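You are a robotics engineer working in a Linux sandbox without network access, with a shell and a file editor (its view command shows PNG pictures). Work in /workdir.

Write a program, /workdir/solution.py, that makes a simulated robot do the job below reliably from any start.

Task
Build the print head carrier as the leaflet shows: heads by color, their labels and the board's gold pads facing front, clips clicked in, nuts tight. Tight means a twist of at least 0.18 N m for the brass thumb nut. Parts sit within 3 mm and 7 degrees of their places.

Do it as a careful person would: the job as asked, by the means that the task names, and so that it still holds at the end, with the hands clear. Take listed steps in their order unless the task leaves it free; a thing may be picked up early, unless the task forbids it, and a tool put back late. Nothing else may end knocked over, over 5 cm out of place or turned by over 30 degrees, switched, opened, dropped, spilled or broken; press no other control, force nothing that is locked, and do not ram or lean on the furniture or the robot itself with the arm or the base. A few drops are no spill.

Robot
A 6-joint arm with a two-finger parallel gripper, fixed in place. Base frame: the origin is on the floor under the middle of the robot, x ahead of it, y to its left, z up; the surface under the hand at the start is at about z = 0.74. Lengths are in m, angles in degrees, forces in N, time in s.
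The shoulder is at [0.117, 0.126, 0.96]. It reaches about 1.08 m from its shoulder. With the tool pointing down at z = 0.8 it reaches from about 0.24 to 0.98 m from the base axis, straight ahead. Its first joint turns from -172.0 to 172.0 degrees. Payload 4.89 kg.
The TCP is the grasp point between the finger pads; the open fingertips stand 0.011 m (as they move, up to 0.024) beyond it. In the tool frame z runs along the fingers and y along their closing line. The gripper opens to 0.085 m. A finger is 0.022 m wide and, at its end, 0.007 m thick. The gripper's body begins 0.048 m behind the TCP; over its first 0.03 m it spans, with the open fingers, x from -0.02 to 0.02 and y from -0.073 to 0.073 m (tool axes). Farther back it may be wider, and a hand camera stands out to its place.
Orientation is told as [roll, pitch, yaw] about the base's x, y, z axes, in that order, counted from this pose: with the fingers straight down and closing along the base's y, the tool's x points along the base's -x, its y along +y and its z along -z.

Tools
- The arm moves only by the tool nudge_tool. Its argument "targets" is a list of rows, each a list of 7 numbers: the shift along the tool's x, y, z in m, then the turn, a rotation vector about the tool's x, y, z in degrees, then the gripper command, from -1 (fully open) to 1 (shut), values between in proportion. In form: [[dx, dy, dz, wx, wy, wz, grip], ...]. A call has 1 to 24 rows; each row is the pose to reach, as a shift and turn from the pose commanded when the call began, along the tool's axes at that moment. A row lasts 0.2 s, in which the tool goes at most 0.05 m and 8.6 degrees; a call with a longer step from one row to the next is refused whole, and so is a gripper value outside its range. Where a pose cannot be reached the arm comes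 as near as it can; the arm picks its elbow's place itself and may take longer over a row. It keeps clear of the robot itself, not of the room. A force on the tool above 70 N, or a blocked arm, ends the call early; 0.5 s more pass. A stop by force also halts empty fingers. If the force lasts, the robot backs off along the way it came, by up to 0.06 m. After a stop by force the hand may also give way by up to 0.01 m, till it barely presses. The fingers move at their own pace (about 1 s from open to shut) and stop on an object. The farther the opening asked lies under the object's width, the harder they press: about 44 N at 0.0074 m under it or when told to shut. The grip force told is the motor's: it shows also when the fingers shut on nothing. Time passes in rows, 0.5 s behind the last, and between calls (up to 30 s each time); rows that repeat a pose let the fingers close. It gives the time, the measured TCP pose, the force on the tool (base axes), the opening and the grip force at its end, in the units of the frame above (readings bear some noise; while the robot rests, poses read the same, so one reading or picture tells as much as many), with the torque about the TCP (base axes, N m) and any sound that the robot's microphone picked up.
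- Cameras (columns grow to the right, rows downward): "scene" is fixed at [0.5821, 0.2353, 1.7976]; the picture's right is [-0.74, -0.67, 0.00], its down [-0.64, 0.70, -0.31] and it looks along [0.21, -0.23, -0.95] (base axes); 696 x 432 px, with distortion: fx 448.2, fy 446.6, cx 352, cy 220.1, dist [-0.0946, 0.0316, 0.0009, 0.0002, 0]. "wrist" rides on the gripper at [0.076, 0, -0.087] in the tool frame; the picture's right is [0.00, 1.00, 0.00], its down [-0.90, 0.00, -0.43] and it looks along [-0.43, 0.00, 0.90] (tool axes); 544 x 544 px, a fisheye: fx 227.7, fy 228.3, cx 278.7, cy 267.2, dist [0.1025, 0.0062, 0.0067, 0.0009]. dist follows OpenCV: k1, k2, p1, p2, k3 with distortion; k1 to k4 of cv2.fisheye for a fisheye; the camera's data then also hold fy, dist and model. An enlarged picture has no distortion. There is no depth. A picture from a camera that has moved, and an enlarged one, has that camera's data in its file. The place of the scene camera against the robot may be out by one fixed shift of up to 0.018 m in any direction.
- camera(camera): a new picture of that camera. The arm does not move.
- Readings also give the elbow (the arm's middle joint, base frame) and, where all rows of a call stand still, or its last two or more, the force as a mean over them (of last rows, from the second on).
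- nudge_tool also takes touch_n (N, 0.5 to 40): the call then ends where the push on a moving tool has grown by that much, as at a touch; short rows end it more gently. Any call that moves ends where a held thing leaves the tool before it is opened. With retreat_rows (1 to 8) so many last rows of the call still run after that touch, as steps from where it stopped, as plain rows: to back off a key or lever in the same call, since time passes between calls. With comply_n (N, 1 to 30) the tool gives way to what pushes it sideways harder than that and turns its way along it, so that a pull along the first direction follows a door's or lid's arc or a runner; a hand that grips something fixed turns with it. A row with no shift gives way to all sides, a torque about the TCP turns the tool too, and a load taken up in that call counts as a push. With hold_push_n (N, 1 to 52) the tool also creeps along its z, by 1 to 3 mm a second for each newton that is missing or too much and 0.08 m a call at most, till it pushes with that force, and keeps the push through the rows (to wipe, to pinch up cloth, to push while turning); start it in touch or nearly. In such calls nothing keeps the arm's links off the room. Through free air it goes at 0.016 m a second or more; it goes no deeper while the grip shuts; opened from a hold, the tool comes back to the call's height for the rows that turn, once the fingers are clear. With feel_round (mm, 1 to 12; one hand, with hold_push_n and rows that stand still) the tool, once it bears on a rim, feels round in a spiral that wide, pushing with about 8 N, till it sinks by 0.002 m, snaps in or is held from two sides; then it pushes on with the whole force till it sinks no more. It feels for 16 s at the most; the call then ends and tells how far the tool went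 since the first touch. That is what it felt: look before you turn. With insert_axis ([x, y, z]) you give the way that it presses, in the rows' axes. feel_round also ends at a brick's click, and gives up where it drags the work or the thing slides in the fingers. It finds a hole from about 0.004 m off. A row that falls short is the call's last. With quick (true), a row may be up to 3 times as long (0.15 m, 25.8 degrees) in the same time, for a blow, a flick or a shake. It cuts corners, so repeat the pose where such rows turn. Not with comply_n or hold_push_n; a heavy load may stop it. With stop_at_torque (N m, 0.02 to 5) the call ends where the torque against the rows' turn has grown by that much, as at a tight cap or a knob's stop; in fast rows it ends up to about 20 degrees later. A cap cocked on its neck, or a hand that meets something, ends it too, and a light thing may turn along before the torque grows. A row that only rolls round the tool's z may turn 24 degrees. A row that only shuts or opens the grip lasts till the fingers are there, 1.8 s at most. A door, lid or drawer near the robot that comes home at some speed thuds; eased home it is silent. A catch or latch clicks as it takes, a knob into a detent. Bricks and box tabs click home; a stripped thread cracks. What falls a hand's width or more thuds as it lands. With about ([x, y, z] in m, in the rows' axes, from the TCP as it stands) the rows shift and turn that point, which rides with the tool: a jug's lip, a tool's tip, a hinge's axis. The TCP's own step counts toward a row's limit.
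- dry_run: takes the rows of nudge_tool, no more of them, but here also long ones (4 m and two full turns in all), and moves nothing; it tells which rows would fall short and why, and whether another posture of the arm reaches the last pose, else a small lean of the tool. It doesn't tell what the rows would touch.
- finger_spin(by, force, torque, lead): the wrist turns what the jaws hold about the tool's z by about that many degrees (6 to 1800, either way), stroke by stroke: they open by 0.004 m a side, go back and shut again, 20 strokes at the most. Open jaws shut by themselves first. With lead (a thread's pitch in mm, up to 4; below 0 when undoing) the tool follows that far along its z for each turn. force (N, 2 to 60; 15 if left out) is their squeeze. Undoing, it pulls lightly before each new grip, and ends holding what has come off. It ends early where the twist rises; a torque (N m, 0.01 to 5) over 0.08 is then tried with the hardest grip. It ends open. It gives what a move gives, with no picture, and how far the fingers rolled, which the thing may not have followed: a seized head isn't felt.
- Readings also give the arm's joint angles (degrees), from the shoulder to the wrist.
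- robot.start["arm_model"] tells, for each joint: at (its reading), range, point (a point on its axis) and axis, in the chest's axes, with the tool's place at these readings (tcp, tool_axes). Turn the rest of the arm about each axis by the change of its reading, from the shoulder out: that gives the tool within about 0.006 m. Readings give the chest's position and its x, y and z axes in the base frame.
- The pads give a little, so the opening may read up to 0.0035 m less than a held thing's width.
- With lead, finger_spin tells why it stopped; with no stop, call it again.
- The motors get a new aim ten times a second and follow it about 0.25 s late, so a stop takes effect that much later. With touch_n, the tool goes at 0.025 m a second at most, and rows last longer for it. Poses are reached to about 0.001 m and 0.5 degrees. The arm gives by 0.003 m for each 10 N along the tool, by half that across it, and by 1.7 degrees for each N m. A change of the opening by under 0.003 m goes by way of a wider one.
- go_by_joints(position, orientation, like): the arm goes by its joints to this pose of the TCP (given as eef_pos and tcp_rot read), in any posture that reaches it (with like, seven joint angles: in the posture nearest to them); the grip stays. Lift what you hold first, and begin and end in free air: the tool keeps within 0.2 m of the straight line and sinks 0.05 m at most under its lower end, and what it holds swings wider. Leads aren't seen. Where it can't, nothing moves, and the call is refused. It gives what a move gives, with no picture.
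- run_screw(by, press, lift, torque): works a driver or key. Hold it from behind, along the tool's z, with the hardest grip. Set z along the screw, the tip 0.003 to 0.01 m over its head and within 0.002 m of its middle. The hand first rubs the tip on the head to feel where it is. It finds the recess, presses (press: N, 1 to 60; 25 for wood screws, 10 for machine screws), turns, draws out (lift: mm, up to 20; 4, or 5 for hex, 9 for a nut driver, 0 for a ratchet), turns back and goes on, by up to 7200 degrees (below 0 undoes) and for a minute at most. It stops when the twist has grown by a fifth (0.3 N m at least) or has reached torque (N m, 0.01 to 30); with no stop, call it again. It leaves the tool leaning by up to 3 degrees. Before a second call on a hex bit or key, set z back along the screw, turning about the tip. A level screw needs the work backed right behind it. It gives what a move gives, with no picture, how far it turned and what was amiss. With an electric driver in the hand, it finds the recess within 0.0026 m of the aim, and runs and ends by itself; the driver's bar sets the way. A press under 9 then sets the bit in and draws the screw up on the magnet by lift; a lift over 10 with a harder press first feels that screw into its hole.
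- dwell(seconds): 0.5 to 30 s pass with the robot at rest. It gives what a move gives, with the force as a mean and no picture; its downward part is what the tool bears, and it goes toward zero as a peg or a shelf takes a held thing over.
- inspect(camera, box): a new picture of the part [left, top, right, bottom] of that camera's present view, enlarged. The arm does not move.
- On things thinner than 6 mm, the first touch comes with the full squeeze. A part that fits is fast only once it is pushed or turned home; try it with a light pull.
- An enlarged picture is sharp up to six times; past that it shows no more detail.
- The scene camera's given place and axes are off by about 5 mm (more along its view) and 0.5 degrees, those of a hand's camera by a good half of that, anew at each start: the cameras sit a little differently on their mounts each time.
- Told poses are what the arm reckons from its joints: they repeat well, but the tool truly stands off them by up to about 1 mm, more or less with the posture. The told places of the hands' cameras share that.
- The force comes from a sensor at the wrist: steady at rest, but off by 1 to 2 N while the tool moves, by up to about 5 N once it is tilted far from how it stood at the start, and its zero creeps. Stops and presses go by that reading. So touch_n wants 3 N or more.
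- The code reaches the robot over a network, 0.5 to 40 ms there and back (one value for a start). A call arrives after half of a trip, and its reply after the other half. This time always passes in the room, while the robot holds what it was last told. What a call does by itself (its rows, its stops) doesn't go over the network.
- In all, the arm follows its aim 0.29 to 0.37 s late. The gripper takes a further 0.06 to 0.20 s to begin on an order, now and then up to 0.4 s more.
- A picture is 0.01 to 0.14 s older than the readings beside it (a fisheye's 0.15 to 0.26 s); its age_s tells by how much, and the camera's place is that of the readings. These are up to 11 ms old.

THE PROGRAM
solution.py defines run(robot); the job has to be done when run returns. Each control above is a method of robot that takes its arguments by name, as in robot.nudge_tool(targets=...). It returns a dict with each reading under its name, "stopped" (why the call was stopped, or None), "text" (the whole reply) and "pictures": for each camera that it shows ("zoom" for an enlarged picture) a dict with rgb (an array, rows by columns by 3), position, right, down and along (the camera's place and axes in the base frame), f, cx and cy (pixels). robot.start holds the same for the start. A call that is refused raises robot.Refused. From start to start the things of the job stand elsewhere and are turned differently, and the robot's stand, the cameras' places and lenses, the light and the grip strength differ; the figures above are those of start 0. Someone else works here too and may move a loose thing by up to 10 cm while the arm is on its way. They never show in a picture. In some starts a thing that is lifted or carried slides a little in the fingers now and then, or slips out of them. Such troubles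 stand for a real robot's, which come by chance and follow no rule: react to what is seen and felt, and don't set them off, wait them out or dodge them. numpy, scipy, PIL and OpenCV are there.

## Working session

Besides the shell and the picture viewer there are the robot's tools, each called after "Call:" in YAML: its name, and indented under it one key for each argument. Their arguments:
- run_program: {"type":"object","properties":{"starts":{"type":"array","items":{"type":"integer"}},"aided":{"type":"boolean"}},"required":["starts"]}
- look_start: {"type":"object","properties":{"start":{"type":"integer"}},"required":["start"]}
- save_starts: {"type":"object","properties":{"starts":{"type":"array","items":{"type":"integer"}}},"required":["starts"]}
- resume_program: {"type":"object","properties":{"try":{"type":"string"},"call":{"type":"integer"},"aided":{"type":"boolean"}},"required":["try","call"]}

Start 0 reads:
t: 0.0
eef_pos: [0.5557, -0.0762, 1.087]
tcp_rot: [0.0, -0.1, 0.1]
contact_force: [0.0, 0.0, 0.0]
torque: [0.0, 0.0, 0.0]
opening: 0.0852
grasp_force: 0.0
joint angles: [-24.2, -0.7, 0.0, 98.9, 98.3, 90.0, -24.3]
elbow: [0.058, 0.0079, 1.385]
chest position: [0.0001, -0.0001, 0.96]
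chest axes: [[1.0, 0.0, 0.0], [0.0, 1.0, 0.0], [0.0, 0.0, 1.0]]
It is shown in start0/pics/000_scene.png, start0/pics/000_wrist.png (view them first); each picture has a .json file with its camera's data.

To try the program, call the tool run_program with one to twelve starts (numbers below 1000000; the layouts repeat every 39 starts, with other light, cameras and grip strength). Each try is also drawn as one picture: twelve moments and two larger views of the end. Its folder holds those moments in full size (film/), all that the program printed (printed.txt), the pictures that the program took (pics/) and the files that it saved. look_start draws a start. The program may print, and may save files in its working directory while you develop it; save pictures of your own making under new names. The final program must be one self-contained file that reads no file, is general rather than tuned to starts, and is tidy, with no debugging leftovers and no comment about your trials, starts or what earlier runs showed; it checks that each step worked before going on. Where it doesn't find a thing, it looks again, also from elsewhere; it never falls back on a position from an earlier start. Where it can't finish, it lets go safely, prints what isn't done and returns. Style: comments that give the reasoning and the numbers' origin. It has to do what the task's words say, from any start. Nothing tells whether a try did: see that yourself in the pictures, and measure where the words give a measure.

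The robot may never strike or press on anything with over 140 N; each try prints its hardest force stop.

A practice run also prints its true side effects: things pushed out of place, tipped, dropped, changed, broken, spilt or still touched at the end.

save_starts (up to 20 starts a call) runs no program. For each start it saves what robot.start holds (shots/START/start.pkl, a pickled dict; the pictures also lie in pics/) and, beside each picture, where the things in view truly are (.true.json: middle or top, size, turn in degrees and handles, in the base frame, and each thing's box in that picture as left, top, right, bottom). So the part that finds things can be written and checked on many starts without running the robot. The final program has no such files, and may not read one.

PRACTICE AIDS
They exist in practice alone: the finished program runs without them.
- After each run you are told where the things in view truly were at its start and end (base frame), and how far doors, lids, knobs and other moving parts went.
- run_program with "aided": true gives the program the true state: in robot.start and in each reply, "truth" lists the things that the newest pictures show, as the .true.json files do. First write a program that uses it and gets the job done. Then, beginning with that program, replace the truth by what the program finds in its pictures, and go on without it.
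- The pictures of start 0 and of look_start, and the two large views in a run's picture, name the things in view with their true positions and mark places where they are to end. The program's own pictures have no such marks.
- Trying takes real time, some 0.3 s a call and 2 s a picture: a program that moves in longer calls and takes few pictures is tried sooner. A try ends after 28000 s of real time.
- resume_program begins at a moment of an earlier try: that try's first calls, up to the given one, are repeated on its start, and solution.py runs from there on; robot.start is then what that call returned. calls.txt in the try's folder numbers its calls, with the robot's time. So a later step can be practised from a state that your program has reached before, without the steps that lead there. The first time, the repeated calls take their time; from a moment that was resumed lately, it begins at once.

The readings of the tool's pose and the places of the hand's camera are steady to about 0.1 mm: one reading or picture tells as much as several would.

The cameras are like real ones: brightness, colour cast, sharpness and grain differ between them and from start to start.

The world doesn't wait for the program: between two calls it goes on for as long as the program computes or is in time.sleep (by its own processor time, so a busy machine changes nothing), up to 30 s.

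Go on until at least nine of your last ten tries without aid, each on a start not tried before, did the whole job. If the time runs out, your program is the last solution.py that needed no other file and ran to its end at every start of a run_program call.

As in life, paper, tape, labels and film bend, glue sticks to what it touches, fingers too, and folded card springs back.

```bash
cd /workdir; ls -laR . | head -50; cat start0/pics/*.json; nproc; free -g; python3 -V; pip list 2>/dev/null
```

```text
.:
total 16
drwxr-xr-x  4 agent agent 4096 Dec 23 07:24 .
drwxr-xr-x 22 root  root  4096 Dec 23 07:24 ..
drwxr-xr-x  2 agent agent 4096 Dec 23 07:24 pics
drwxr-xr-x  3 agent agent 4096 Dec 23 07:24 start0

./pics:
total 8
drwxr-xr-x 2 agent agent 4096 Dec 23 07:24 .
drwxr-xr-x 4 agent agent 4096 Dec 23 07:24 ..

./start0:
total 12
drwxr-xr-x 3 agent agent 4096 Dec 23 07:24 .
drwxr-xr-x 4 agent agent 4096 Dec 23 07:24 ..
drwxr-xr-x 2 agent agent 4096 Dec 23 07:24 pics

./start0/pics:
total 760
drwxr-xr-x 2 agent agent   4096 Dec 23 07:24 .
drwxr-xr-x 3 agent agent   4096 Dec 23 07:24 ..
-rw-r--r-- 1 agent agent    276 Jan  1  1970 000_scene.json
-rw-r--r-- 1 agent agent 400196 Jan  1  1970 000_scene.png
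-rw-r--r-- 1 agent agent    273 Jan  1  1970 000_wrist.json
-rw-r--r-- 1 agent agent 356699 Jan  1  1970 000_wrist.png
{"position": [0.5821, 0.2353, 1.7976], "right": [-0.7394, -0.6733, 0.0], "down": [-0.6402, 0.703, -0.3098], "along": [0.2086, -0.2291, -0.9508], "f": 448.2, "cx": 352.0, "cy": 220.1, "fy": 446.6, "dist": [-0.0946, 0.0316, 0.0009, 0.0002, 0], "model": "radial", "age_s": 0.117}{"position": [0.4799, -0.0761, 1.1728], "right": [-0.0021, 1.0, -0.0019], "down": [0.9021, 0.0027, 0.4314], "along": [0.4314, -0.0007, -0.9021], "f": 227.7, "cx": 278.7, "cy": 267.2, "fy": 228.3, "dist": [0.1025, 0.0062, 0.0067, 0.0009], "model": "fisheye", "age_s": 0.225}2
               total        used        free      shared  buff/cache   available
Mem:               3           0           3           0           0           3
Swap:              0           0           0
Python 3.13.15
```

View /workdir/start0/pics/000_scene.png

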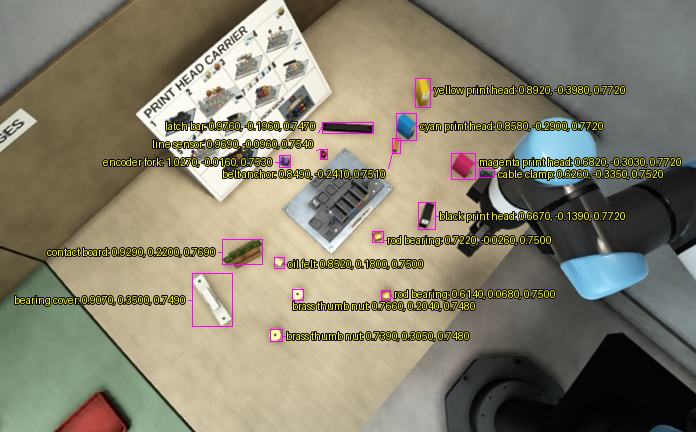

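View /workdir/start0/pics/000_wrist.png

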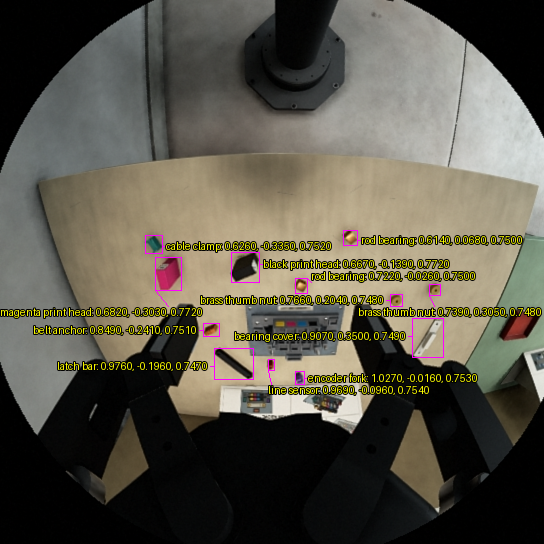

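Call:
save_starts:
  starts: [0,1,2,3,4,5,6,7,8,9,10,11,12,13,14,15,16,17,18,19]

```text
shots/0: start.pkl, pics/000_scene.true.json, pics/000_wrist.true.json
shots/1: start.pkl, pics/000_scene.true.json, pics/000_wrist.true.json
shots/2: start.pkl, pics/000_scene.true.json, pics/000_wrist.true.json
shots/3: start.pkl, pics/000_scene.true.json, pics/000_wrist.true.json
shots/4: start.pkl, pics/000_scene.true.json, pics/000_wrist.true.json
shots/5: start.pkl, pics/000_scene.true.json, pics/000_wrist.true.json
shots/6: start.pkl, pics/000_scene.true.json, pics/000_wrist.true.json
shots/7: start.pkl, pics/000_scene.true.json, pics/000_wrist.true.json
shots/8: start.pkl, pics/000_scene.true.json, pics/000_wrist.true.json
shots/9: start.pkl, pics/000_scene.true.json, pics/000_wrist.true.json
shots/10: start.pkl, pics/000_scene.true.json, pics/000_wrist.true.json
shots/11: start.pkl, pics/000_scene.true.json, pics/000_wrist.true.json
shots/12: start.pkl, pics/000_scene.true.json, pics/000_wrist.true.json
shots/13: start.pkl, pics/000_scene.true.json, pics/000_wrist.true.json
shots/14: start.pkl, pics/000_scene.true.json, pics/000_wrist.true.json
shots/15: start.pkl, pics/000_scene.true.json, pics/000_wrist.true.json
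shots/16: start.pkl, pics/000_scene.true.json, pics/000_wrist.true.json
shots/17: start.pkl, pics/000_scene.true.json, pics/000_wrist.true.json
shots/18: start.pkl, pics/000_scene.true.json, pics/000_wrist.true.json
shots/19: start.pkl, pics/000_scene.true.json, pics/000_wrist.true.json
```

Call:
look_start:
  start: 1

```text
t: 0.0
eef_pos: [0.5365, -0.1645, 1.0711]
tcp_rot: [0.0, 0.0, 0.0]
contact_force: [0.0, 0.0, 0.0]
torque: [0.0, 0.0, 0.0]
opening: 0.0853
grasp_force: 0.1
joint angles: [-34.4, 0.1, 0.0, 100.5, 100.6, 90.0, -34.4]
elbow: [0.0639, 0.005, 1.385]
chest position: [0.0001, 0.0, 0.96]
chest axes: [[1.0, -0.0002, 0.0], [0.0002, 1.0, 0.0], [0.0, 0.0, 1.0]]
pictures: runs/002_start1/pics/000_scene.png, runs/002_start1/pics/000_wrist.png
```

```bash
cd /workdir; ls; ls runs shots/0 shots/0/pics; cat shots/0/pics/000_scene.true.json; echo; python3 -c "
import pickle
s=pickle.load(open('shots/0/start.pkl','rb'))
for k,v in s.items():
    if k=='pictures':
        for c,p in v.items(): print(c,{a:(b if a!='rgb' else b.shape) for a,b in p.items()})
    else: print(k,v)
"; python3 -c "import cv2,scipy,numpy,PIL;print(cv2.__version__,scipy.__version__,numpy.__version__,PIL.__version__)"; python3 -c "import matplotlib" ; which gcc g++ cc
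```

```text
pics
runs
shots
start0
runs:
002_start1

shots/0:
pics
start.pkl

shots/0/pics:
000_scene.json
000_scene.png
000_scene.true.json
000_wrist.json
000_wrist.png
000_wrist.true.json
{"time_s": 0.0, "things": [{"name": "rod bearing", "centre": [0.614, 0.068, 0.75], "size": [0.018, 0.02, 0.02], "yaw": 133.0, "tilt": 0, "foot_top_z": [0.74, 0.76], "box": [381, 290, 390, 300]}, {"name": "rod bearing", "centre": [0.722, -0.026, 0.75], "size": [0.018, 0.02, 0.02], "yaw": -28.0, "tilt": 0, "foot_top_z": [0.74, 0.76], "box": [372, 231, 383, 242]}, {"name": "oil felt", "centre": [0.852, 0.18, 0.75], "size": [0.014, 0.02, 0.02], "yaw": 103.0, "tilt": 0, "foot_top_z": [0.74, 0.76], "box": [274, 257, 284, 268]}, {"name": "bearing cover", "centre": [0.907, 0.35, 0.749], "size": [0.132, 0.028, 0.018], "yaw": 169.0, "tilt": 0, "foot_top_z": [0.74, 0.758], "box": [192, 273, 232, 326]}, {"name": "contact board", "centre": [0.929, 0.22, 0.769], "size": [0.096, 0.002, 0.046], "yaw": -107.0, "tilt": 0, "foot_top_z": [0.746, 0.792], "box": [222, 239, 262, 264]}, {"name": "brass thumb nut", "centre": [0.739, 0.305, 0.748], "size": [0.026, 0.026, 0.016], "yaw": -83.0, "tilt": 0, "foot_top_z": [0.74, 0.756], "box": [270, 329, 282, 341]}, {"name": "brass thumb nut", "centre": [0.766, 0.204, 0.748], "size": [0.026, 0.026, 0.016], "yaw": -76.0, "tilt": 0, "foot_top_z": [0.74, 0.756], "box": [292, 289, 303, 300]}, {"name": "encoder fork", "centre": [1.027, -0.016, 0.753], "size": [0.016, 0.022, 0.027], "yaw": 119.0, "tilt": 0, "foot_top_z": [0.74, 0.767], "box": [279, 155, 290, 167]}, {"name": "line sensor", "centre": [0.969, -0.096, 0.754], "size": [0.014, 0.014, 0.028], "yaw": -160.0, "tilt": 0, "foot_top_z": [0.74, 0.767], "box": [320, 149, 327, 159]}, {"name": "cable clamp", "centre":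 [0.626, -0.335, 0.752], "size": [0.014, 0.03, 0.024], "yaw": -62.0, "tilt": 0, "foot_top_z": [0.74, 0.764], "box": [479, 168, 494, 177]}, {"name": "belt anchor", "centre": [0.849, -0.241, 0.751], "size": [0.032, 0.012, 0.022], "yaw": 118.0, "tilt": 0, "foot_top_z": [0.74, 0.762], "box": [392, 138, 400, 153]}, {"name": "black print head", "centre": [0.667, -0.139, 0.772], "size": [0.02, 0.044, 0.064], "yaw": -155.0, "tilt": 0, "foot_top_z": [0.74, 0.804], "box": [418, 202, 435, 229]}, {"name": "cyan print head", "centre": [0.858, -0.29, 0.772], "size": [0.02, 0.044, 0.064], "yaw": -91.0, "tilt": 0, "foot_top_z": [0.74, 0.804], "box": [396, 113, 416, 140]}, {"name": "magenta print head", "centre": [0.682, -0.303, 0.772], "size": [0.02, 0.044, 0.064], "yaw": -90.0, "tilt": 0, "foot_top_z": [0.74, 0.804], "box": [451, 153, 475, 179]}, {"name": "yellow print head", "centre": [0.892, -0.398, 0.772], "size": [0.02, 0.044, 0.064], "yaw": -126.0, "tilt": 0, "foot_top_z": [0.74, 0.804], "box": [415, 78, 430, 107]}, {"name": "latch bar", "centre": [0.976, -0.196, 0.747], "size": [0.132, 0.018, 0.015], "yaw": -141.0, "tilt": 0, "foot_top_z": [0.74, 0.755], "box": [322, 122, 373, 133]}]}
stopped None
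text t: 0.0
eef_pos: [0.5557, -0.0762, 1.087]
tcp_rot: [0.0, -0.1, 0.1]
contact_force: [0.0, 0.0, 0.0]
torque: [0.0, 0.0, 0.0]
opening: 0.0852
grasp_force: 0.0
joint angles: [-24.2, -0.7, 0.0, 98.9, 98.3, 90.0, -24.3]
elbow: [0.058, 0.0079, 1.385]
chest position: [0.0001, -0.0001, 0.96]
chest axes: [[1.0, 0.0, 0.0], [0.0, 1.0, 0.0], [0.0, 0.0, 1.0]]
t 0.0
eef_pos [0.5557, -0.0762, 1.087]
tcp_rot [0.0, -0.1, 0.1]
contact_force [0.0, 0.0, 0.0]
torque [0.0, 0.0, 0.0]
opening 0.0852
grasp_force 0.0
joint angles [-24.2, -0.7, 0.0, 98.9, 98.3, 90.0, -24.3]
elbow [0.058, 0.0079, 1.385]
chest position [0.0001, -0.0001, 0.96]
chest axes [[1.0, 0.0, 0.0], [0.0, 1.0, 0.0], [0.0, 0.0, 1.0]]
scene {'position': array([0.5821, 0.2353, 1.7976]), 'right': array([-0.7394, -0.6733,  0.    ]), 'down': array([-0.6402,  0.703 , -0.3098]), 'along': array([ 0.2086, -0.2291, -0.9508]), 'f': 448.2, 'cx': 352.0, 'cy': 220.1, 'fy': 446.6, 'dist': array([-0.0946,  0.0316,  0.0009,  0.0002,  0.    ]), 'model': 'radial', 'age_s': 0.117, 'rgb': (432, 696, 3)}
wrist {'position': array([ 0.4799, -0.0761,  1.1728]), 'right': array([-0.0021,  1.    , -0.0019]), 'down': array([0.9021, 0.0027, 0.4314]), 'along': array([ 4.314e-01, -7.000e-04, -9.021e-01]), 'f': 227.7, 'cx': 278.7, 'cy': 267.2, 'fy': 228.3, 'dist': array([0.1025, 0.0062, 0.0067, 0.0009]), 'model': 'fisheye', 'age_s': 0.225, 'rgb': (544, 544, 3)}
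arm_model {'at': [-24.25, -0.68, 0.0, 98.91, 98.28, 89.99, -24.32], 'range': [[-170.0, 170.0], [-95.0, 112.0], [0.0, 0.0], [2.0, 164.0], [-66.0, 273.0], [-170.0, 170.0], [-175.0, 175.0]], 'point': [[0.06, 0.0, 0.0], [0.1167, 0.1258, 0.0], [0.1167, 0.1258, 0.0], [0.0582, 0.0085, 0.425], [0.412, -0.1509, 0.3689], [0.4641, -0.0351, 0.3689], [0.5554, -0.0762, 0.269]], 'axis': [[0.0, 0.0, 1.0], [0.4106, 0.9118, 0.0], [0.0, 0.0, 0.0], [0.4106, 0.9118, 0.0], [-0.4106, -0.9118, 0.0], [-0.9118, 0.4106, -0.0011], [0.001, -0.0004, -1.0]], 'slides': [False, False, False, False, False, False, False], 'tcp': [0.5556, -0.0762, 0.127], 'tool_axes': [[-1.0, -0.0014, -0.001], [-0.0014, 1.0, -0.0004], [0.001, -0.0004, -1.0]]}
4.12.0 1.16.1 2.3.5 12.3.0Traceback (most recent call last):
  File "<string>", line 1, in <module>
    import matplotlib
ModuleNotFoundError: No module named 'matplotlib'
which: no gcc in (/usr/local/sbin:/usr/local/bin:/usr/sbin:/usr/bin:/sbin:/bin)
which: no g++ in (/usr/local/sbin:/usr/local/bin:/usr/sbin:/usr/bin:/sbin:/bin)
which: no cc in (/usr/local/sbin:/usr/local/bin:/usr/sbin:/usr/bin:/sbin:/bin)
```

View /workdir/runs/002_start1/pics/000_scene.png

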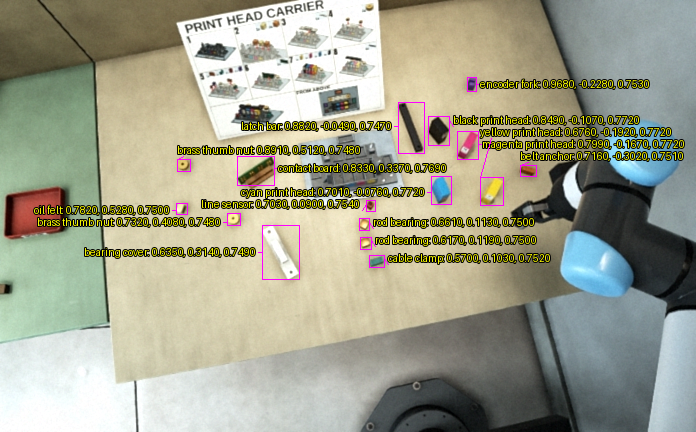

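View /workdir/runs/002_start1/pics/000_wrist.png

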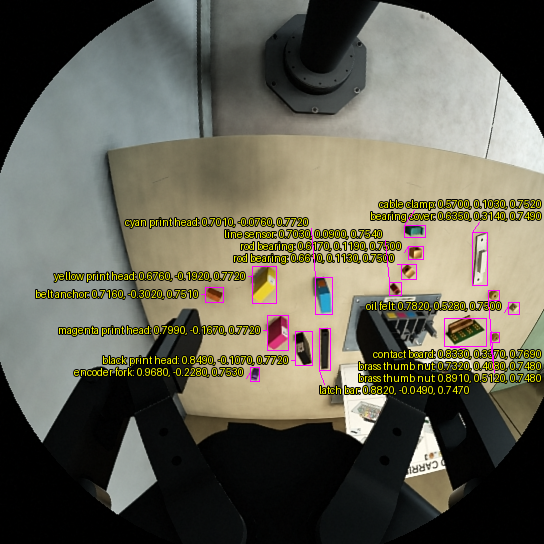

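```bash
cd /workdir; cat > solution.py <<'EOF'
import numpy as np
def run(robot):
    r=robot.inspect(camera="scene", box=[170,0,400,145])
    print({k:v for k,v in r.items() if k!='pictures'})
    print({a:(b if a!='rgb' else b.shape) for a,b in r['pictures']['zoom'].items()})
    r=robot.inspect(camera="scene", box=[290,120,410,200])
    print({a:(b if a!='rgb' else b.shape) for a,b in r['pictures']['zoom'].items()})
    for b in ([190,15,290,80],[280,10,385,75],[195,65,300,135],[285,55,390,125]):
        r=robot.inspect(camera="scene", box=b)
    r=robot.nudge_tool(targets=[[0,0,0.01,0,0,0,-1]])
    print({k:v for k,v in r.items() if k!='pictures'}, r['pictures'].keys())
    r=robot.camera(camera="wrist")
    print({k:v for k,v in r.items() if k!='pictures'}, r['pictures'].keys())
    print(dir(robot))
EOF
python3 - <<'EOF'
import json,glob
for s in range(20):
    t=json.load(open(f'/workdir/shots/{s}/pics/000_scene.true.json'))['things']
    c=json.load(open(f'/workdir/shots/{s}/pics/000_scene.json'))
    print(s,len(t),c['position'],c['f'],sorted(set((x['name'],x['tilt'],tuple(x['size']),tuple(x['foot_top_z'])) for x in t))[:0], [ (x['name'],x['tilt']) for x in t if x['tilt']])
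import collections
d=collections.defaultdict(set)
for s in range(20):
    for x in json.load(open(f'/workdir/shots/{s}/pics/000_scene.true.json'))['things']:
        d[x['name']].add((tuple(x['size']),tuple(x['foot_top_z'])))
for k,v in d.items(): print(k,v)
EOF
```

```text
0 16 [0.5821, 0.2353, 1.7976] 448.2 [] []
1 16 [0.3978, 0.2004, 1.8444] 483.5 [] []
2 16 [0.4607, -0.0698, 1.8028] 453.4 [] []
3 16 [0.3858, 0.3514, 2.1339] 538.2 [] []
4 16 [0.4512, 0.0585, 1.8696] 473.8 [] []
5 16 [0.3406, 0.0846, 1.8373] 456.0 [] []
6 16 [0.1739, -0.0027, 2.1756] 538.2 [] []
7 16 [0.3453, 0.0801, 1.7796] 518.3 [] []
8 16 [0.5444, -0.0683, 1.768] 492.0 [] []
9 16 [0.5565, 0.0932, 1.8557] 538.2 [] []
10 16 [0.3651, 0.6022, 1.7454] 462.2 [] []
11 16 [0.3693, 0.1064, 1.8918] 538.2 [] []
12 16 [0.5007, -0.1257, 1.8715] 471.2 [] []
13 16 [0.4085, 0.321, 1.7577] 429.1 [] []
14 16 [0.4267, 0.1107, 1.8309] 493.8 [] []
15 16 [0.5427, 0.0014, 1.8576] 452.0 [] []
16 16 [0.5085, 0.1801, 1.7914] 533.3 [] []
17 16 [0.5337, 0.3545, 1.7988] 460.9 [] []
18 16 [0.2823, 0.7353, 1.5029] 436.6 [] []
19 16 [0.5257, 0.1452, 1.7625] 439.8 [] []
rod bearing {((0.018, 0.02, 0.02), (0.74, 0.76))}
oil felt {((0.014, 0.02, 0.02), (0.74, 0.76))}
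bearing cover {((0.132, 0.028, 0.018), (0.74, 0.758))}
contact board {((0.096, 0.002, 0.046), (0.746, 0.792))}
brass thumb nut {((0.026, 0.026, 0.016), (0.74, 0.756))}
encoder fork {((0.016, 0.022, 0.027), (0.74, 0.767))}
line sensor {((0.014, 0.014, 0.028), (0.74, 0.767))}
cable clamp {((0.014, 0.03, 0.024), (0.74, 0.764))}
belt anchor {((0.032, 0.012, 0.022), (0.74, 0.762))}
black print head {((0.02, 0.044, 0.064), (0.74, 0.804))}
cyan print head {((0.02, 0.044, 0.064), (0.74, 0.804))}
magenta print head {((0.02, 0.044, 0.064), (0.74, 0.804))}
yellow print head {((0.02, 0.044, 0.064), (0.74, 0.804))}
latch bar {((0.132, 0.018, 0.015), (0.74, 0.755))}
```

Call:
run_program:
  starts: [1]
  aided: true

```text
start 1: the program ran to its end; ended at 1 s after 8 calls; force stops 0; side effects: none; picture: runs/003_start1/film.png
truly, at the start (base frame, m): rod bearing middle [0.661, 0.113, 0.75], turned -130.0 degrees; rod bearing middle [0.617, 0.119, 0.75], turned -171.0 degrees; oil felt middle [0.782, 0.528, 0.75], turned -118.0 degrees; bearing cover middle [0.635, 0.314, 0.749], turned -161.0 degrees; contact board middle [0.833, 0.337, 0.769], turned -66.0 degrees; brass thumb nut middle [0.732, 0.408, 0.748], turned -81.0 degrees; brass thumb nut middle [0.891, 0.512, 0.748], turned -118.0 degrees; encoder fork middle [0.968, -0.228, 0.753], turned -107.0 degrees; line sensor middle [0.703, 0.09, 0.754], turned 135.0 degrees; cable clamp middle [0.57, 0.103, 0.752], turned -173.0 degrees; belt anchor middle [0.716, -0.302, 0.751], turned 60.0 degrees; black print head middle [0.849, -0.107, 0.772], turned -66.0 degrees; cyan print head middle [0.701, -0.076, 0.772], turned 99.0 degrees; magenta print head middle [0.799, -0.167, 0.772], turned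 -132.0 degrees; yellow print head middle [0.676, -0.192, 0.772], turned -131.0 degrees; latch bar middle [0.882, -0.049, 0.747], turned -174.0 degrees
truly, at the end (base frame, m): rod bearing middle [0.661, 0.113, 0.75], turned -130.0 degrees; rod bearing middle [0.617, 0.119, 0.75], turned -171.0 degrees; oil felt middle [0.782, 0.528, 0.75], turned -118.0 degrees; bearing cover middle [0.635, 0.314, 0.749], turned -161.0 degrees; contact board middle [0.833, 0.337, 0.769], turned -66.0 degrees; brass thumb nut middle [0.732, 0.408, 0.748], turned -81.0 degrees; brass thumb nut middle [0.891, 0.512, 0.748], turned -118.0 degrees; encoder fork middle [0.968, -0.228, 0.753], turned -107.0 degrees; line sensor middle [0.703, 0.09, 0.754], turned 135.0 degrees; cable clamp middle [0.57, 0.103, 0.752], turned -173.0 degrees; belt anchor middle [0.716, -0.302, 0.751], turned 60.0 degrees; black print head middle [0.849, -0.107, 0.772], turned -66.0 degrees; cyan print head middle [0.701, -0.076, 0.772], turned 99.0 degrees; magenta print head middle [0.799, -0.167, 0.772], turned -132.0 degrees; yellow print head middle [0.676, -0.192, 0.772], turned -131.0 degrees; latch bar middle [0.882, -0.049, 0.747], turned -174.0 degrees
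felt', 'centre': [0.782, 0.528, 0.75], 'size': [0.014, 0.02, 0.02], 'yaw': -118.0, 'tilt': 0, 'foot_top_z': [0.74, 0.76]}, {'name': 'bearing cover', 'centre': [0.635, 0.314, 0.749], 'size': [0.132, 0.028, 0.018], 'yaw': -161.0, 'tilt': 0, 'foot_top_z': [0.74, 0.758]}, {'name': 'contact board', 'centre': [0.833, 0.337, 0.769], 'size': [0.096, 0.002, 0.046], 'yaw': -66.0, 'tilt': 0, 'foot_top_z': [0.746, 0.792]}, {'name': 'brass thumb nut', 'centre': [0.732, 0.408, 0.748], 'size': [0.026, 0.026, 0.016], 'yaw': -81.0, 'tilt': 0, 'foot_top_z': [0.74, 0.756]}, {'name': 'brass thumb nut', 'centre': [0.891, 0.512, 0.748], 'size': [0.026, 0.026, 0.016], 'yaw': -118.0, 'tilt': 0, 'foot_top_z': [0.74, 0.756]}, {'name': 'encoder fork', 'centre': [0.968, -0.228, 0.753], 'size': [0.016, 0.022, 0.027], 'yaw': -107.0, 'tilt': 0, 'foot_top_z': [0.74, 0.767]}, {'name': 'line sensor', 'centre': [0.703, 0.09, 0.754], 'size': [0.014, 0.014, 0.028], 'yaw': 135.0, 'tilt': 0, 'foot_top_z': [0.74, 0.767]}, {'name': 'cable clamp', 'centre': [0.57, 0.103, 0.752], 'size': [0.014, 0.03, 0.024], 'yaw': -173.0, 'tilt': 0, 'foot_top_z': [0.74, 0.764]}, {'name': 'belt anchor', 'centre': [0.716, -0.302, 0.751], 'size': [0.032, 0.012, 0.022], 'yaw': 60.0, 'tilt': 0, 'foot_top_z': [0.74, 0.762]}, {'name': 'black print head', 'centre': [0.849, -0.107, 0.772], 'size': [0.02, 0.044, 0.064], 'yaw': -66.0, 'tilt': 0, 'foot_top_z': [0.74, 0.804]}, {'name': 'cyan print head', 'centre': [0.701, -0.076, 0.772], 'size': [0.02, 0.044, 0.064], 'yaw': 99.0, 'tilt': 0, 'foot_top_z': [0.74, 0.804]}, {'name': 'magenta print head', 'centre': [0.799, -0.167, 0.772], 'size': [0.02, 0.044, 0.064], 'yaw': -132.0, 'tilt': 0, 'foot_top_z': [0.74, 0.804]}, {'name': 'yellow print head', 'centre': [0.676, -0.192, 0.772], 'size': [0.02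, 0.044, 0.064], 'yaw': -131.0, 'tilt': 0, 'foot_top_z': [0.74, 0.804]}, {'name': 'latch bar', 'centre': [0.882, -0.049, 0.747], 'size': [0.132, 0.018, 0.015], 'yaw': -174.0, 'tilt': 0, 'foot_top_z': [0.74, 0.755]}]} dict_keys(['wrist'])
['Refused', '__class__', '__delattr__', '__dict__', '__dir__', '__doc__', '__eq__', '__firstlineno__', '__format__', '__ge__', '__getattr__', '__getattribute__', '__getstate__', '__gt__', '__hash__', '__init__', '__init_subclass__', '__le__', '__lt__', '__module__', '__ne__', '__new__', '__reduce__', '__reduce_ex__', '__repr__', '__setattr__', '__sizeof__', '__static_attributes__', '__str__', '__subclasshook__', '__weakref__', '_answer', '_n', 'start']
```

```bash
cd /workdir; ls -R runs/003_start1; cat runs/003_start1/calls.txt; cut -c1-900 runs/003_start1/printed.txt; for f in runs/003_start1/pics/*.json; do echo $f; cut -c1-400 $f; echo; done
```

```text
runs/003_start1:
calls.txt
film
film.png
pics
printed.txt
solution.py

runs/003_start1/film:
00_0s.png
01_0s.png
02_0s.png
03_0s.png
04_0s.png
05_0s.png
06_1s.png
07_1s.png
08_1s.png
09_1s.png
10_1s.png
11_1s.png

runs/003_start1/pics:
000_scene.json
000_scene.png
000_wrist.json
000_wrist.png
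001_zoom.json
001_zoom.png
002_zoom.json
002_zoom.png
003_zoom.json
003_zoom.png
004_zoom.json
004_zoom.png
005_zoom.json
005_zoom.png
006_zoom.json
006_zoom.png
008_wrist.json
008_wrist.png
1 0.1 s inspect
2 0.1 s inspect
3 0.2 s inspect
4 0.2 s inspect
5 0.3 s inspect
6 0.3 s inspect
7 1.2 s nudge_tool
8 1.2 s camera
{'stopped': None, 'text': '2.84 times; it has an f, cx and cy of its own', '2.84 times; it has an f, cx and cy of its own': '', 'truth': [{'name': 'rod bearing', 'centre': [0.661, 0.113, 0.75], 'size': [0.018, 0.02, 0.02], 'yaw': -130.0, 'tilt': 0, 'foot_top_z': [0.74, 0.76]}, {'name': 'rod bearing', 'centre': [0.617, 0.119, 0.75], 'size': [0.018, 0.02, 0.02], 'yaw': -171.0, 'tilt': 0, 'foot_top_z': [0.74, 0.76]}, {'name': 'oil felt', 'centre': [0.782, 0.528, 0.75], 'size': [0.014, 0.02, 0.02], 'yaw': -118.0, 'tilt': 0, 'foot_top_z': [0.74, 0.76]}, {'name': 'bearing cover', 'centre': [0.635, 0.314, 0.749], 'size': [0.132, 0.028, 0.018], 'yaw': -161.0, 'tilt': 0, 'foot_top_z': [0.74, 0.758]}, {'name': 'contact board', 'centre': [0.833, 0.337, 0.769], 'size': [0.096, 0.002, 0.046], 'yaw': -66.0, 'tilt': 0, 'foot_top_z': [0.746, 0.792]}, {'name': 'brass thumb nut', 'centre': [0.732, 0.408, 
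{'position': array([0.3978, 0.2004, 1.8444]), 'right': array([-0.1946, -0.9809,  0.    ]), 'down': array([-0.949 ,  0.1883, -0.253 ]), 'along': array([ 0.2482, -0.0493, -0.9675]), 'f': 1374.7, 'cx': 545.5, 'cy': 649.2, 'age_s': 0.023, 'rgb': (434, 696, 3)}
{'position': array([0.3978, 0.2004, 1.8444]), 'right': array([-0.1946, -0.9809,  0.    ]), 'down': array([-0.949 ,  0.1883, -0.253 ]), 'along': array([ 0.2482, -0.0493, -0.9675]), 'f': 2593.6, 'cx': 358.8, 'cy': 542.3, 'age_s': 0.04, 'rgb': (434, 696, 3)}
{'stopped': None, 'text': "t: 1.2\neef_pos: [0.5366, -0.1645, 1.0609]\ntcp_rot: [0.0, 0.0, 0.0]\ncontact_force: [-0.1, 0.1, 0.3]\ntorque: [-0.01, -0.02, 0.0]\nopening: 0.0853\ngrasp_force: 0.0\njoint angles: [-34.4, 0.4, 0.0, 101.7, 102.1, 90.0, -34.4]\nelbow: [0.0661, 0.0039, 1.3851]\njoints allow a turn about the tool's z of: [210.0, -140.0]\nchest position: [0.0001, 0.0, 0.96]\nchest axes: [[1.0, 0.0, 0.0], [0.0, 1.0, 0.0], [0.0, 0.0, 1.0]]", 't': 1.2, 'eef_pos': [0.5366, -0.1645, 1.0609], 'tcp_rot': [0.0, 0.0, 0.0], 'contact_force': [-0.1, 0.1, 0.3], 'torque': [-0.01, -0.02, 0.0], 'opening': 0.0853, 'grasp_force': 0.0, 'joint angles': [-34.4, 0.4, 0.0, 101.7, 102.1, 90.0, -34.4], 'elbow': [0.0661, 0.0039, 1.3851], "joints allow a turn about the tool's z of": [210.0, -140.0], 'chest position': [0.0001, 0.0, 0.96], 'chest axes': [[1.0, 0.0, 0.0], [0.0, 1.0, 0.0], [0.0, 0.0, 1.0]], 'tru
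{'stopped': None, 'text': 'taken', 'taken': '', 'truth': [{'name': 'rod bearing', 'centre': [0.661, 0.113, 0.75], 'size': [0.018, 0.02, 0.02], 'yaw': -130.0, 'tilt': 0, 'foot_top_z': [0.74, 0.76]}, {'name': 'rod bearing', 'centre': [0.617, 0.119, 0.75], 'size': [0.018, 0.02, 0.02], 'yaw': -171.0, 'tilt': 0, 'foot_top_z': [0.74, 0.76]}, {'name': 'oil felt', 'centre': [0.782, 0.528, 0.75], 'size': [0.014, 0.02, 0.02], 'yaw': -118.0, 'tilt': 0, 'foot_top_z': [0.74, 0.76]}, {'name': 'bearing cover', 'centre': [0.635, 0.314, 0.749], 'size': [0.132, 0.028, 0.018], 'yaw': -161.0, 'tilt': 0, 'foot_top_z': [0.74, 0.758]}, {'name': 'contact board', 'centre': [0.833, 0.337, 0.769], 'size': [0.096, 0.002, 0.046], 'yaw': -66.0, 'tilt': 0, 'foot_top_z': [0.746, 0.792]}, {'name': 'brass thumb nut', 'centre': [0.732, 0.408, 0.748], 'size': [0.026, 0.026, 0.016], 'yaw': -81.0, 'tilt': 0, 'foot_top_z': [0
['Refused', '__class__', '__delattr__', '__dict__', '__dir__', '__doc__', '__eq__', '__firstlineno__', '__format__', '__ge__', '__getattr__', '__getattribute__', '__getstate__', '__gt__', '__hash__', '__init__', '__init_subclass__', '__le__', '__lt__', '__module__', '__ne__', '__new__', '__reduce__', '__reduce_ex__', '__repr__', '__setattr__', '__sizeof__', '__static_attributes__', '__str__', '__subclasshook__', '__weakref__', '_answer', '_n', 'start']
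runs/003_start1/pics/000_scene.json
{"position": [0.3978, 0.2004, 1.8444], "right": [-0.1946, -0.9809, 0.0], "down": [-0.949, 0.1883, -0.253], "along": [0.2482, -0.0493, -0.9675], "f": 483.5, "cx": 352.0, "cy": 220.1, "fy": 481.7, "dist": [-0.0946, 0.0316, 0.0009, 0.0002, 0], "model": "radial", "age_s": 0.04}

runs/003_start1/pics/000_wrist.json
{"position": [0.4603, -0.1638, 1.1574], "right": [-0.0005, 1.0, -0.0023], "down": [0.9027, 0.0015, 0.4302], "along": [0.4302, -0.0018, -0.9027], "f": 227.7, "cx": 278.7, "cy": 267.2, "fy": 228.3, "dist": [0.1025, 0.0062, 0.0067, 0.0009], "model": "fisheye", "age_s": 0.228}

runs/003_start1/pics/001_zoom.json
{"position": [0.3978, 0.2004, 1.8444], "right": [-0.1946, -0.9809, 0.0], "down": [-0.949, 0.1883, -0.253], "along": [0.2482, -0.0493, -0.9675], "f": 1374.7, "cx": 545.5, "cy": 649.2, "age_s": 0.023}

runs/003_start1/pics/002_zoom.json
{"position": [0.3978, 0.2004, 1.8444], "right": [-0.1946, -0.9809, 0.0], "down": [-0.949, 0.1883, -0.253], "along": [0.2482, -0.0493, -0.9675], "f": 2593.6, "cx": 358.8, "cy": 542.3, "age_s": 0.04}

runs/003_start1/pics/003_zoom.json
{"position": [0.3978, 0.2004, 1.8444], "right": [-0.1946, -0.9809, 0.0], "down": [-0.949, 0.1883, -0.253], "along": [0.2482, -0.0493, -0.9675], "f": 3012.4, "cx": 1062.0, "cy": 1319.2, "age_s": 0.034}

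runs/003_start1/pics/004_zoom.json
{"position": [0.3978, 0.2004, 1.8444], "right": [-0.1946, -0.9809, 0.0], "down": [-0.949, 0.1883, -0.253], "along": [0.2482, -0.0493, -0.9675], "f": 3073.5, "cx": 474.7, "cy": 1368.5, "age_s": 0.017}

runs/003_start1/pics/005_zoom.json
{"position": [0.3978, 0.2004, 1.8444], "right": [-0.1946, -0.9809, 0.0], "down": [-0.949, 0.1883, -0.253], "along": [0.2482, -0.0493, -0.9675], "f": 2869.8, "cx": 978.1, "cy": 943.3, "age_s": 0.044}

runs/003_start1/pics/006_zoom.json
{"position": [0.3978, 0.2004, 1.8444], "right": [-0.1946, -0.9809, 0.0], "down": [-0.949, 0.1883, -0.253], "along": [0.2482, -0.0493, -0.9675], "f": 2907.6, "cx": 436.7, "cy": 1010.5, "age_s": 0.027}

runs/003_start1/pics/008_wrist.json
{"position": [0.4603, -0.1638, 1.147], "right": [-0.0004, 1.0, -0.0025], "down": [0.9029, 0.0015, 0.4297], "along": [0.4297, -0.002, -0.9029], "f": 227.7, "cx": 278.7, "cy": 267.2, "fy": 228.3, "dist": [0.1025, 0.0062, 0.0067, 0.0009], "model": "fisheye", "age_s": 0.232}
```

View /workdir/runs/003_start1/pics/001_zoom.png

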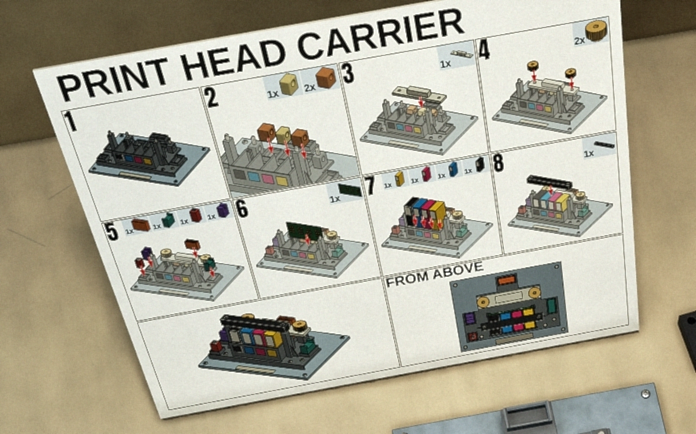

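View /workdir/runs/003_start1/pics/002_zoom.png

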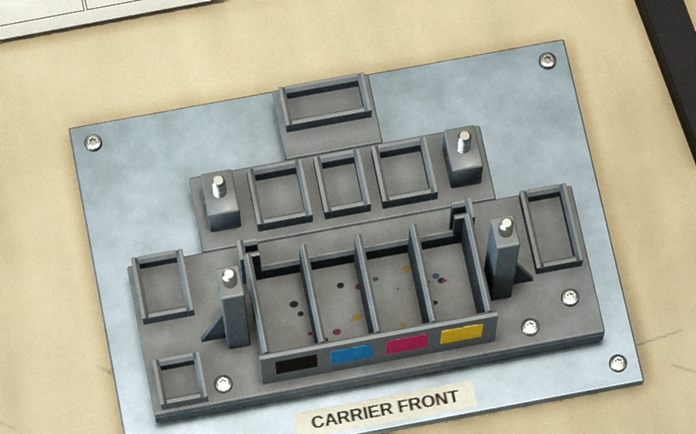

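View /workdir/runs/003_start1/pics/003_zoom.png

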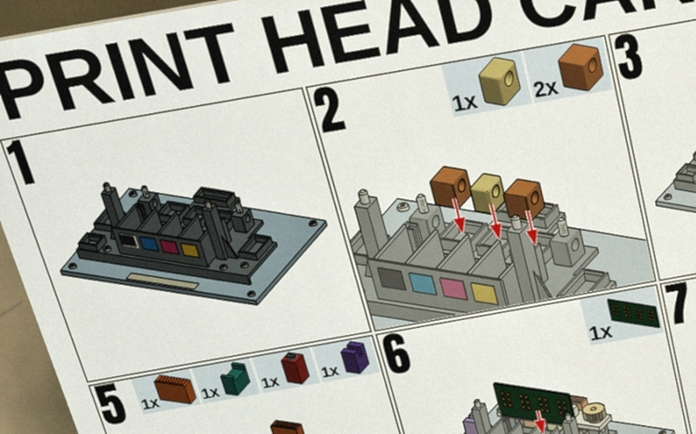

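View /workdir/runs/003_start1/film.png

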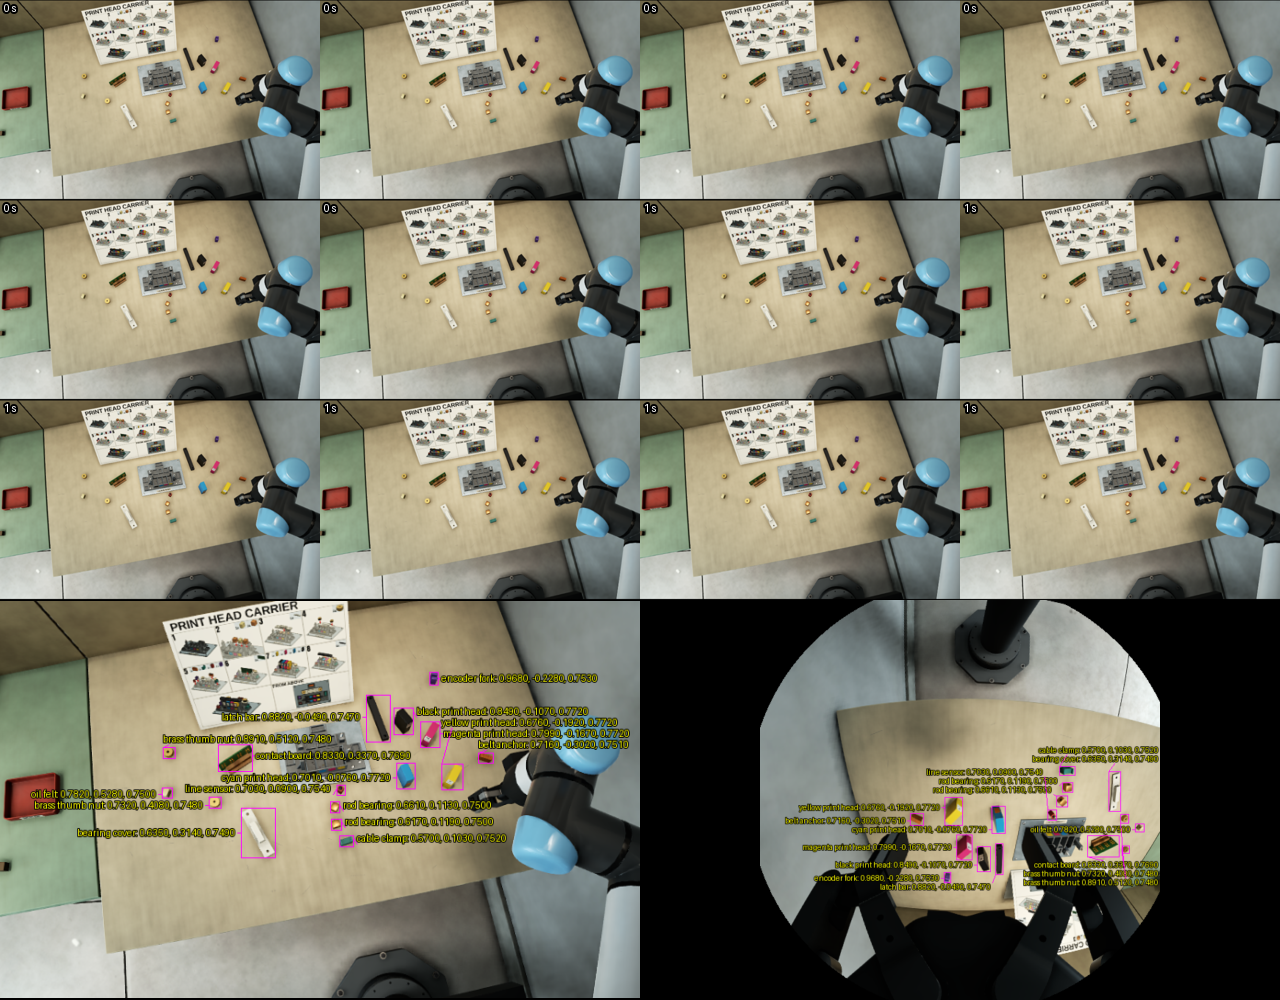

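View /workdir/runs/003_start1/pics/004_zoom.png

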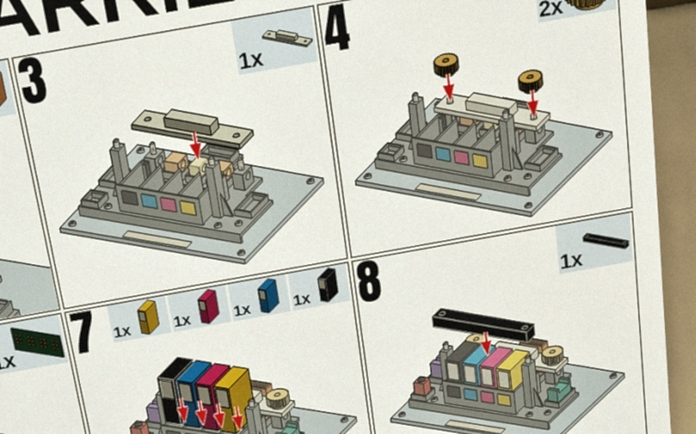

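View /workdir/runs/003_start1/pics/005_zoom.png

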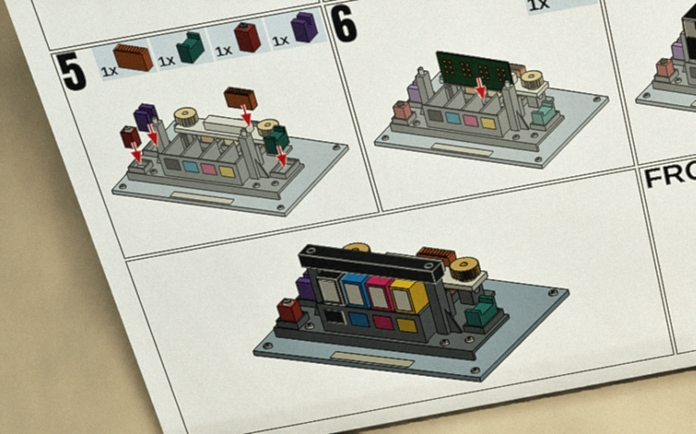

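View /workdir/runs/003_start1/pics/006_zoom.png

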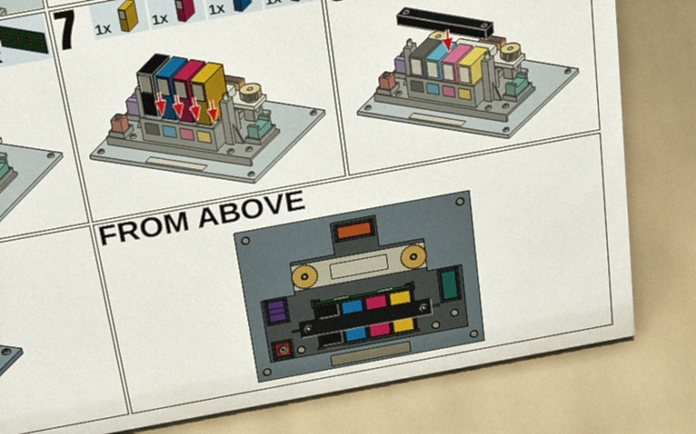

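```bash
cd /workdir; mkdir -p dev; python3 - <<'EOF'
from PIL import Image
W,H=696,432
for k in range(2):
    im=Image.new('RGB',(W*3,H*3))
    for i in range(9):
        s=k*9+i+2
        im.paste(Image.open(f'shots/{s}/pics/000_scene.png'),((i%3)*W,(i//3)*H))
    im.save(f'dev/m{k}.png')
EOF
```

```text
(no output)
```

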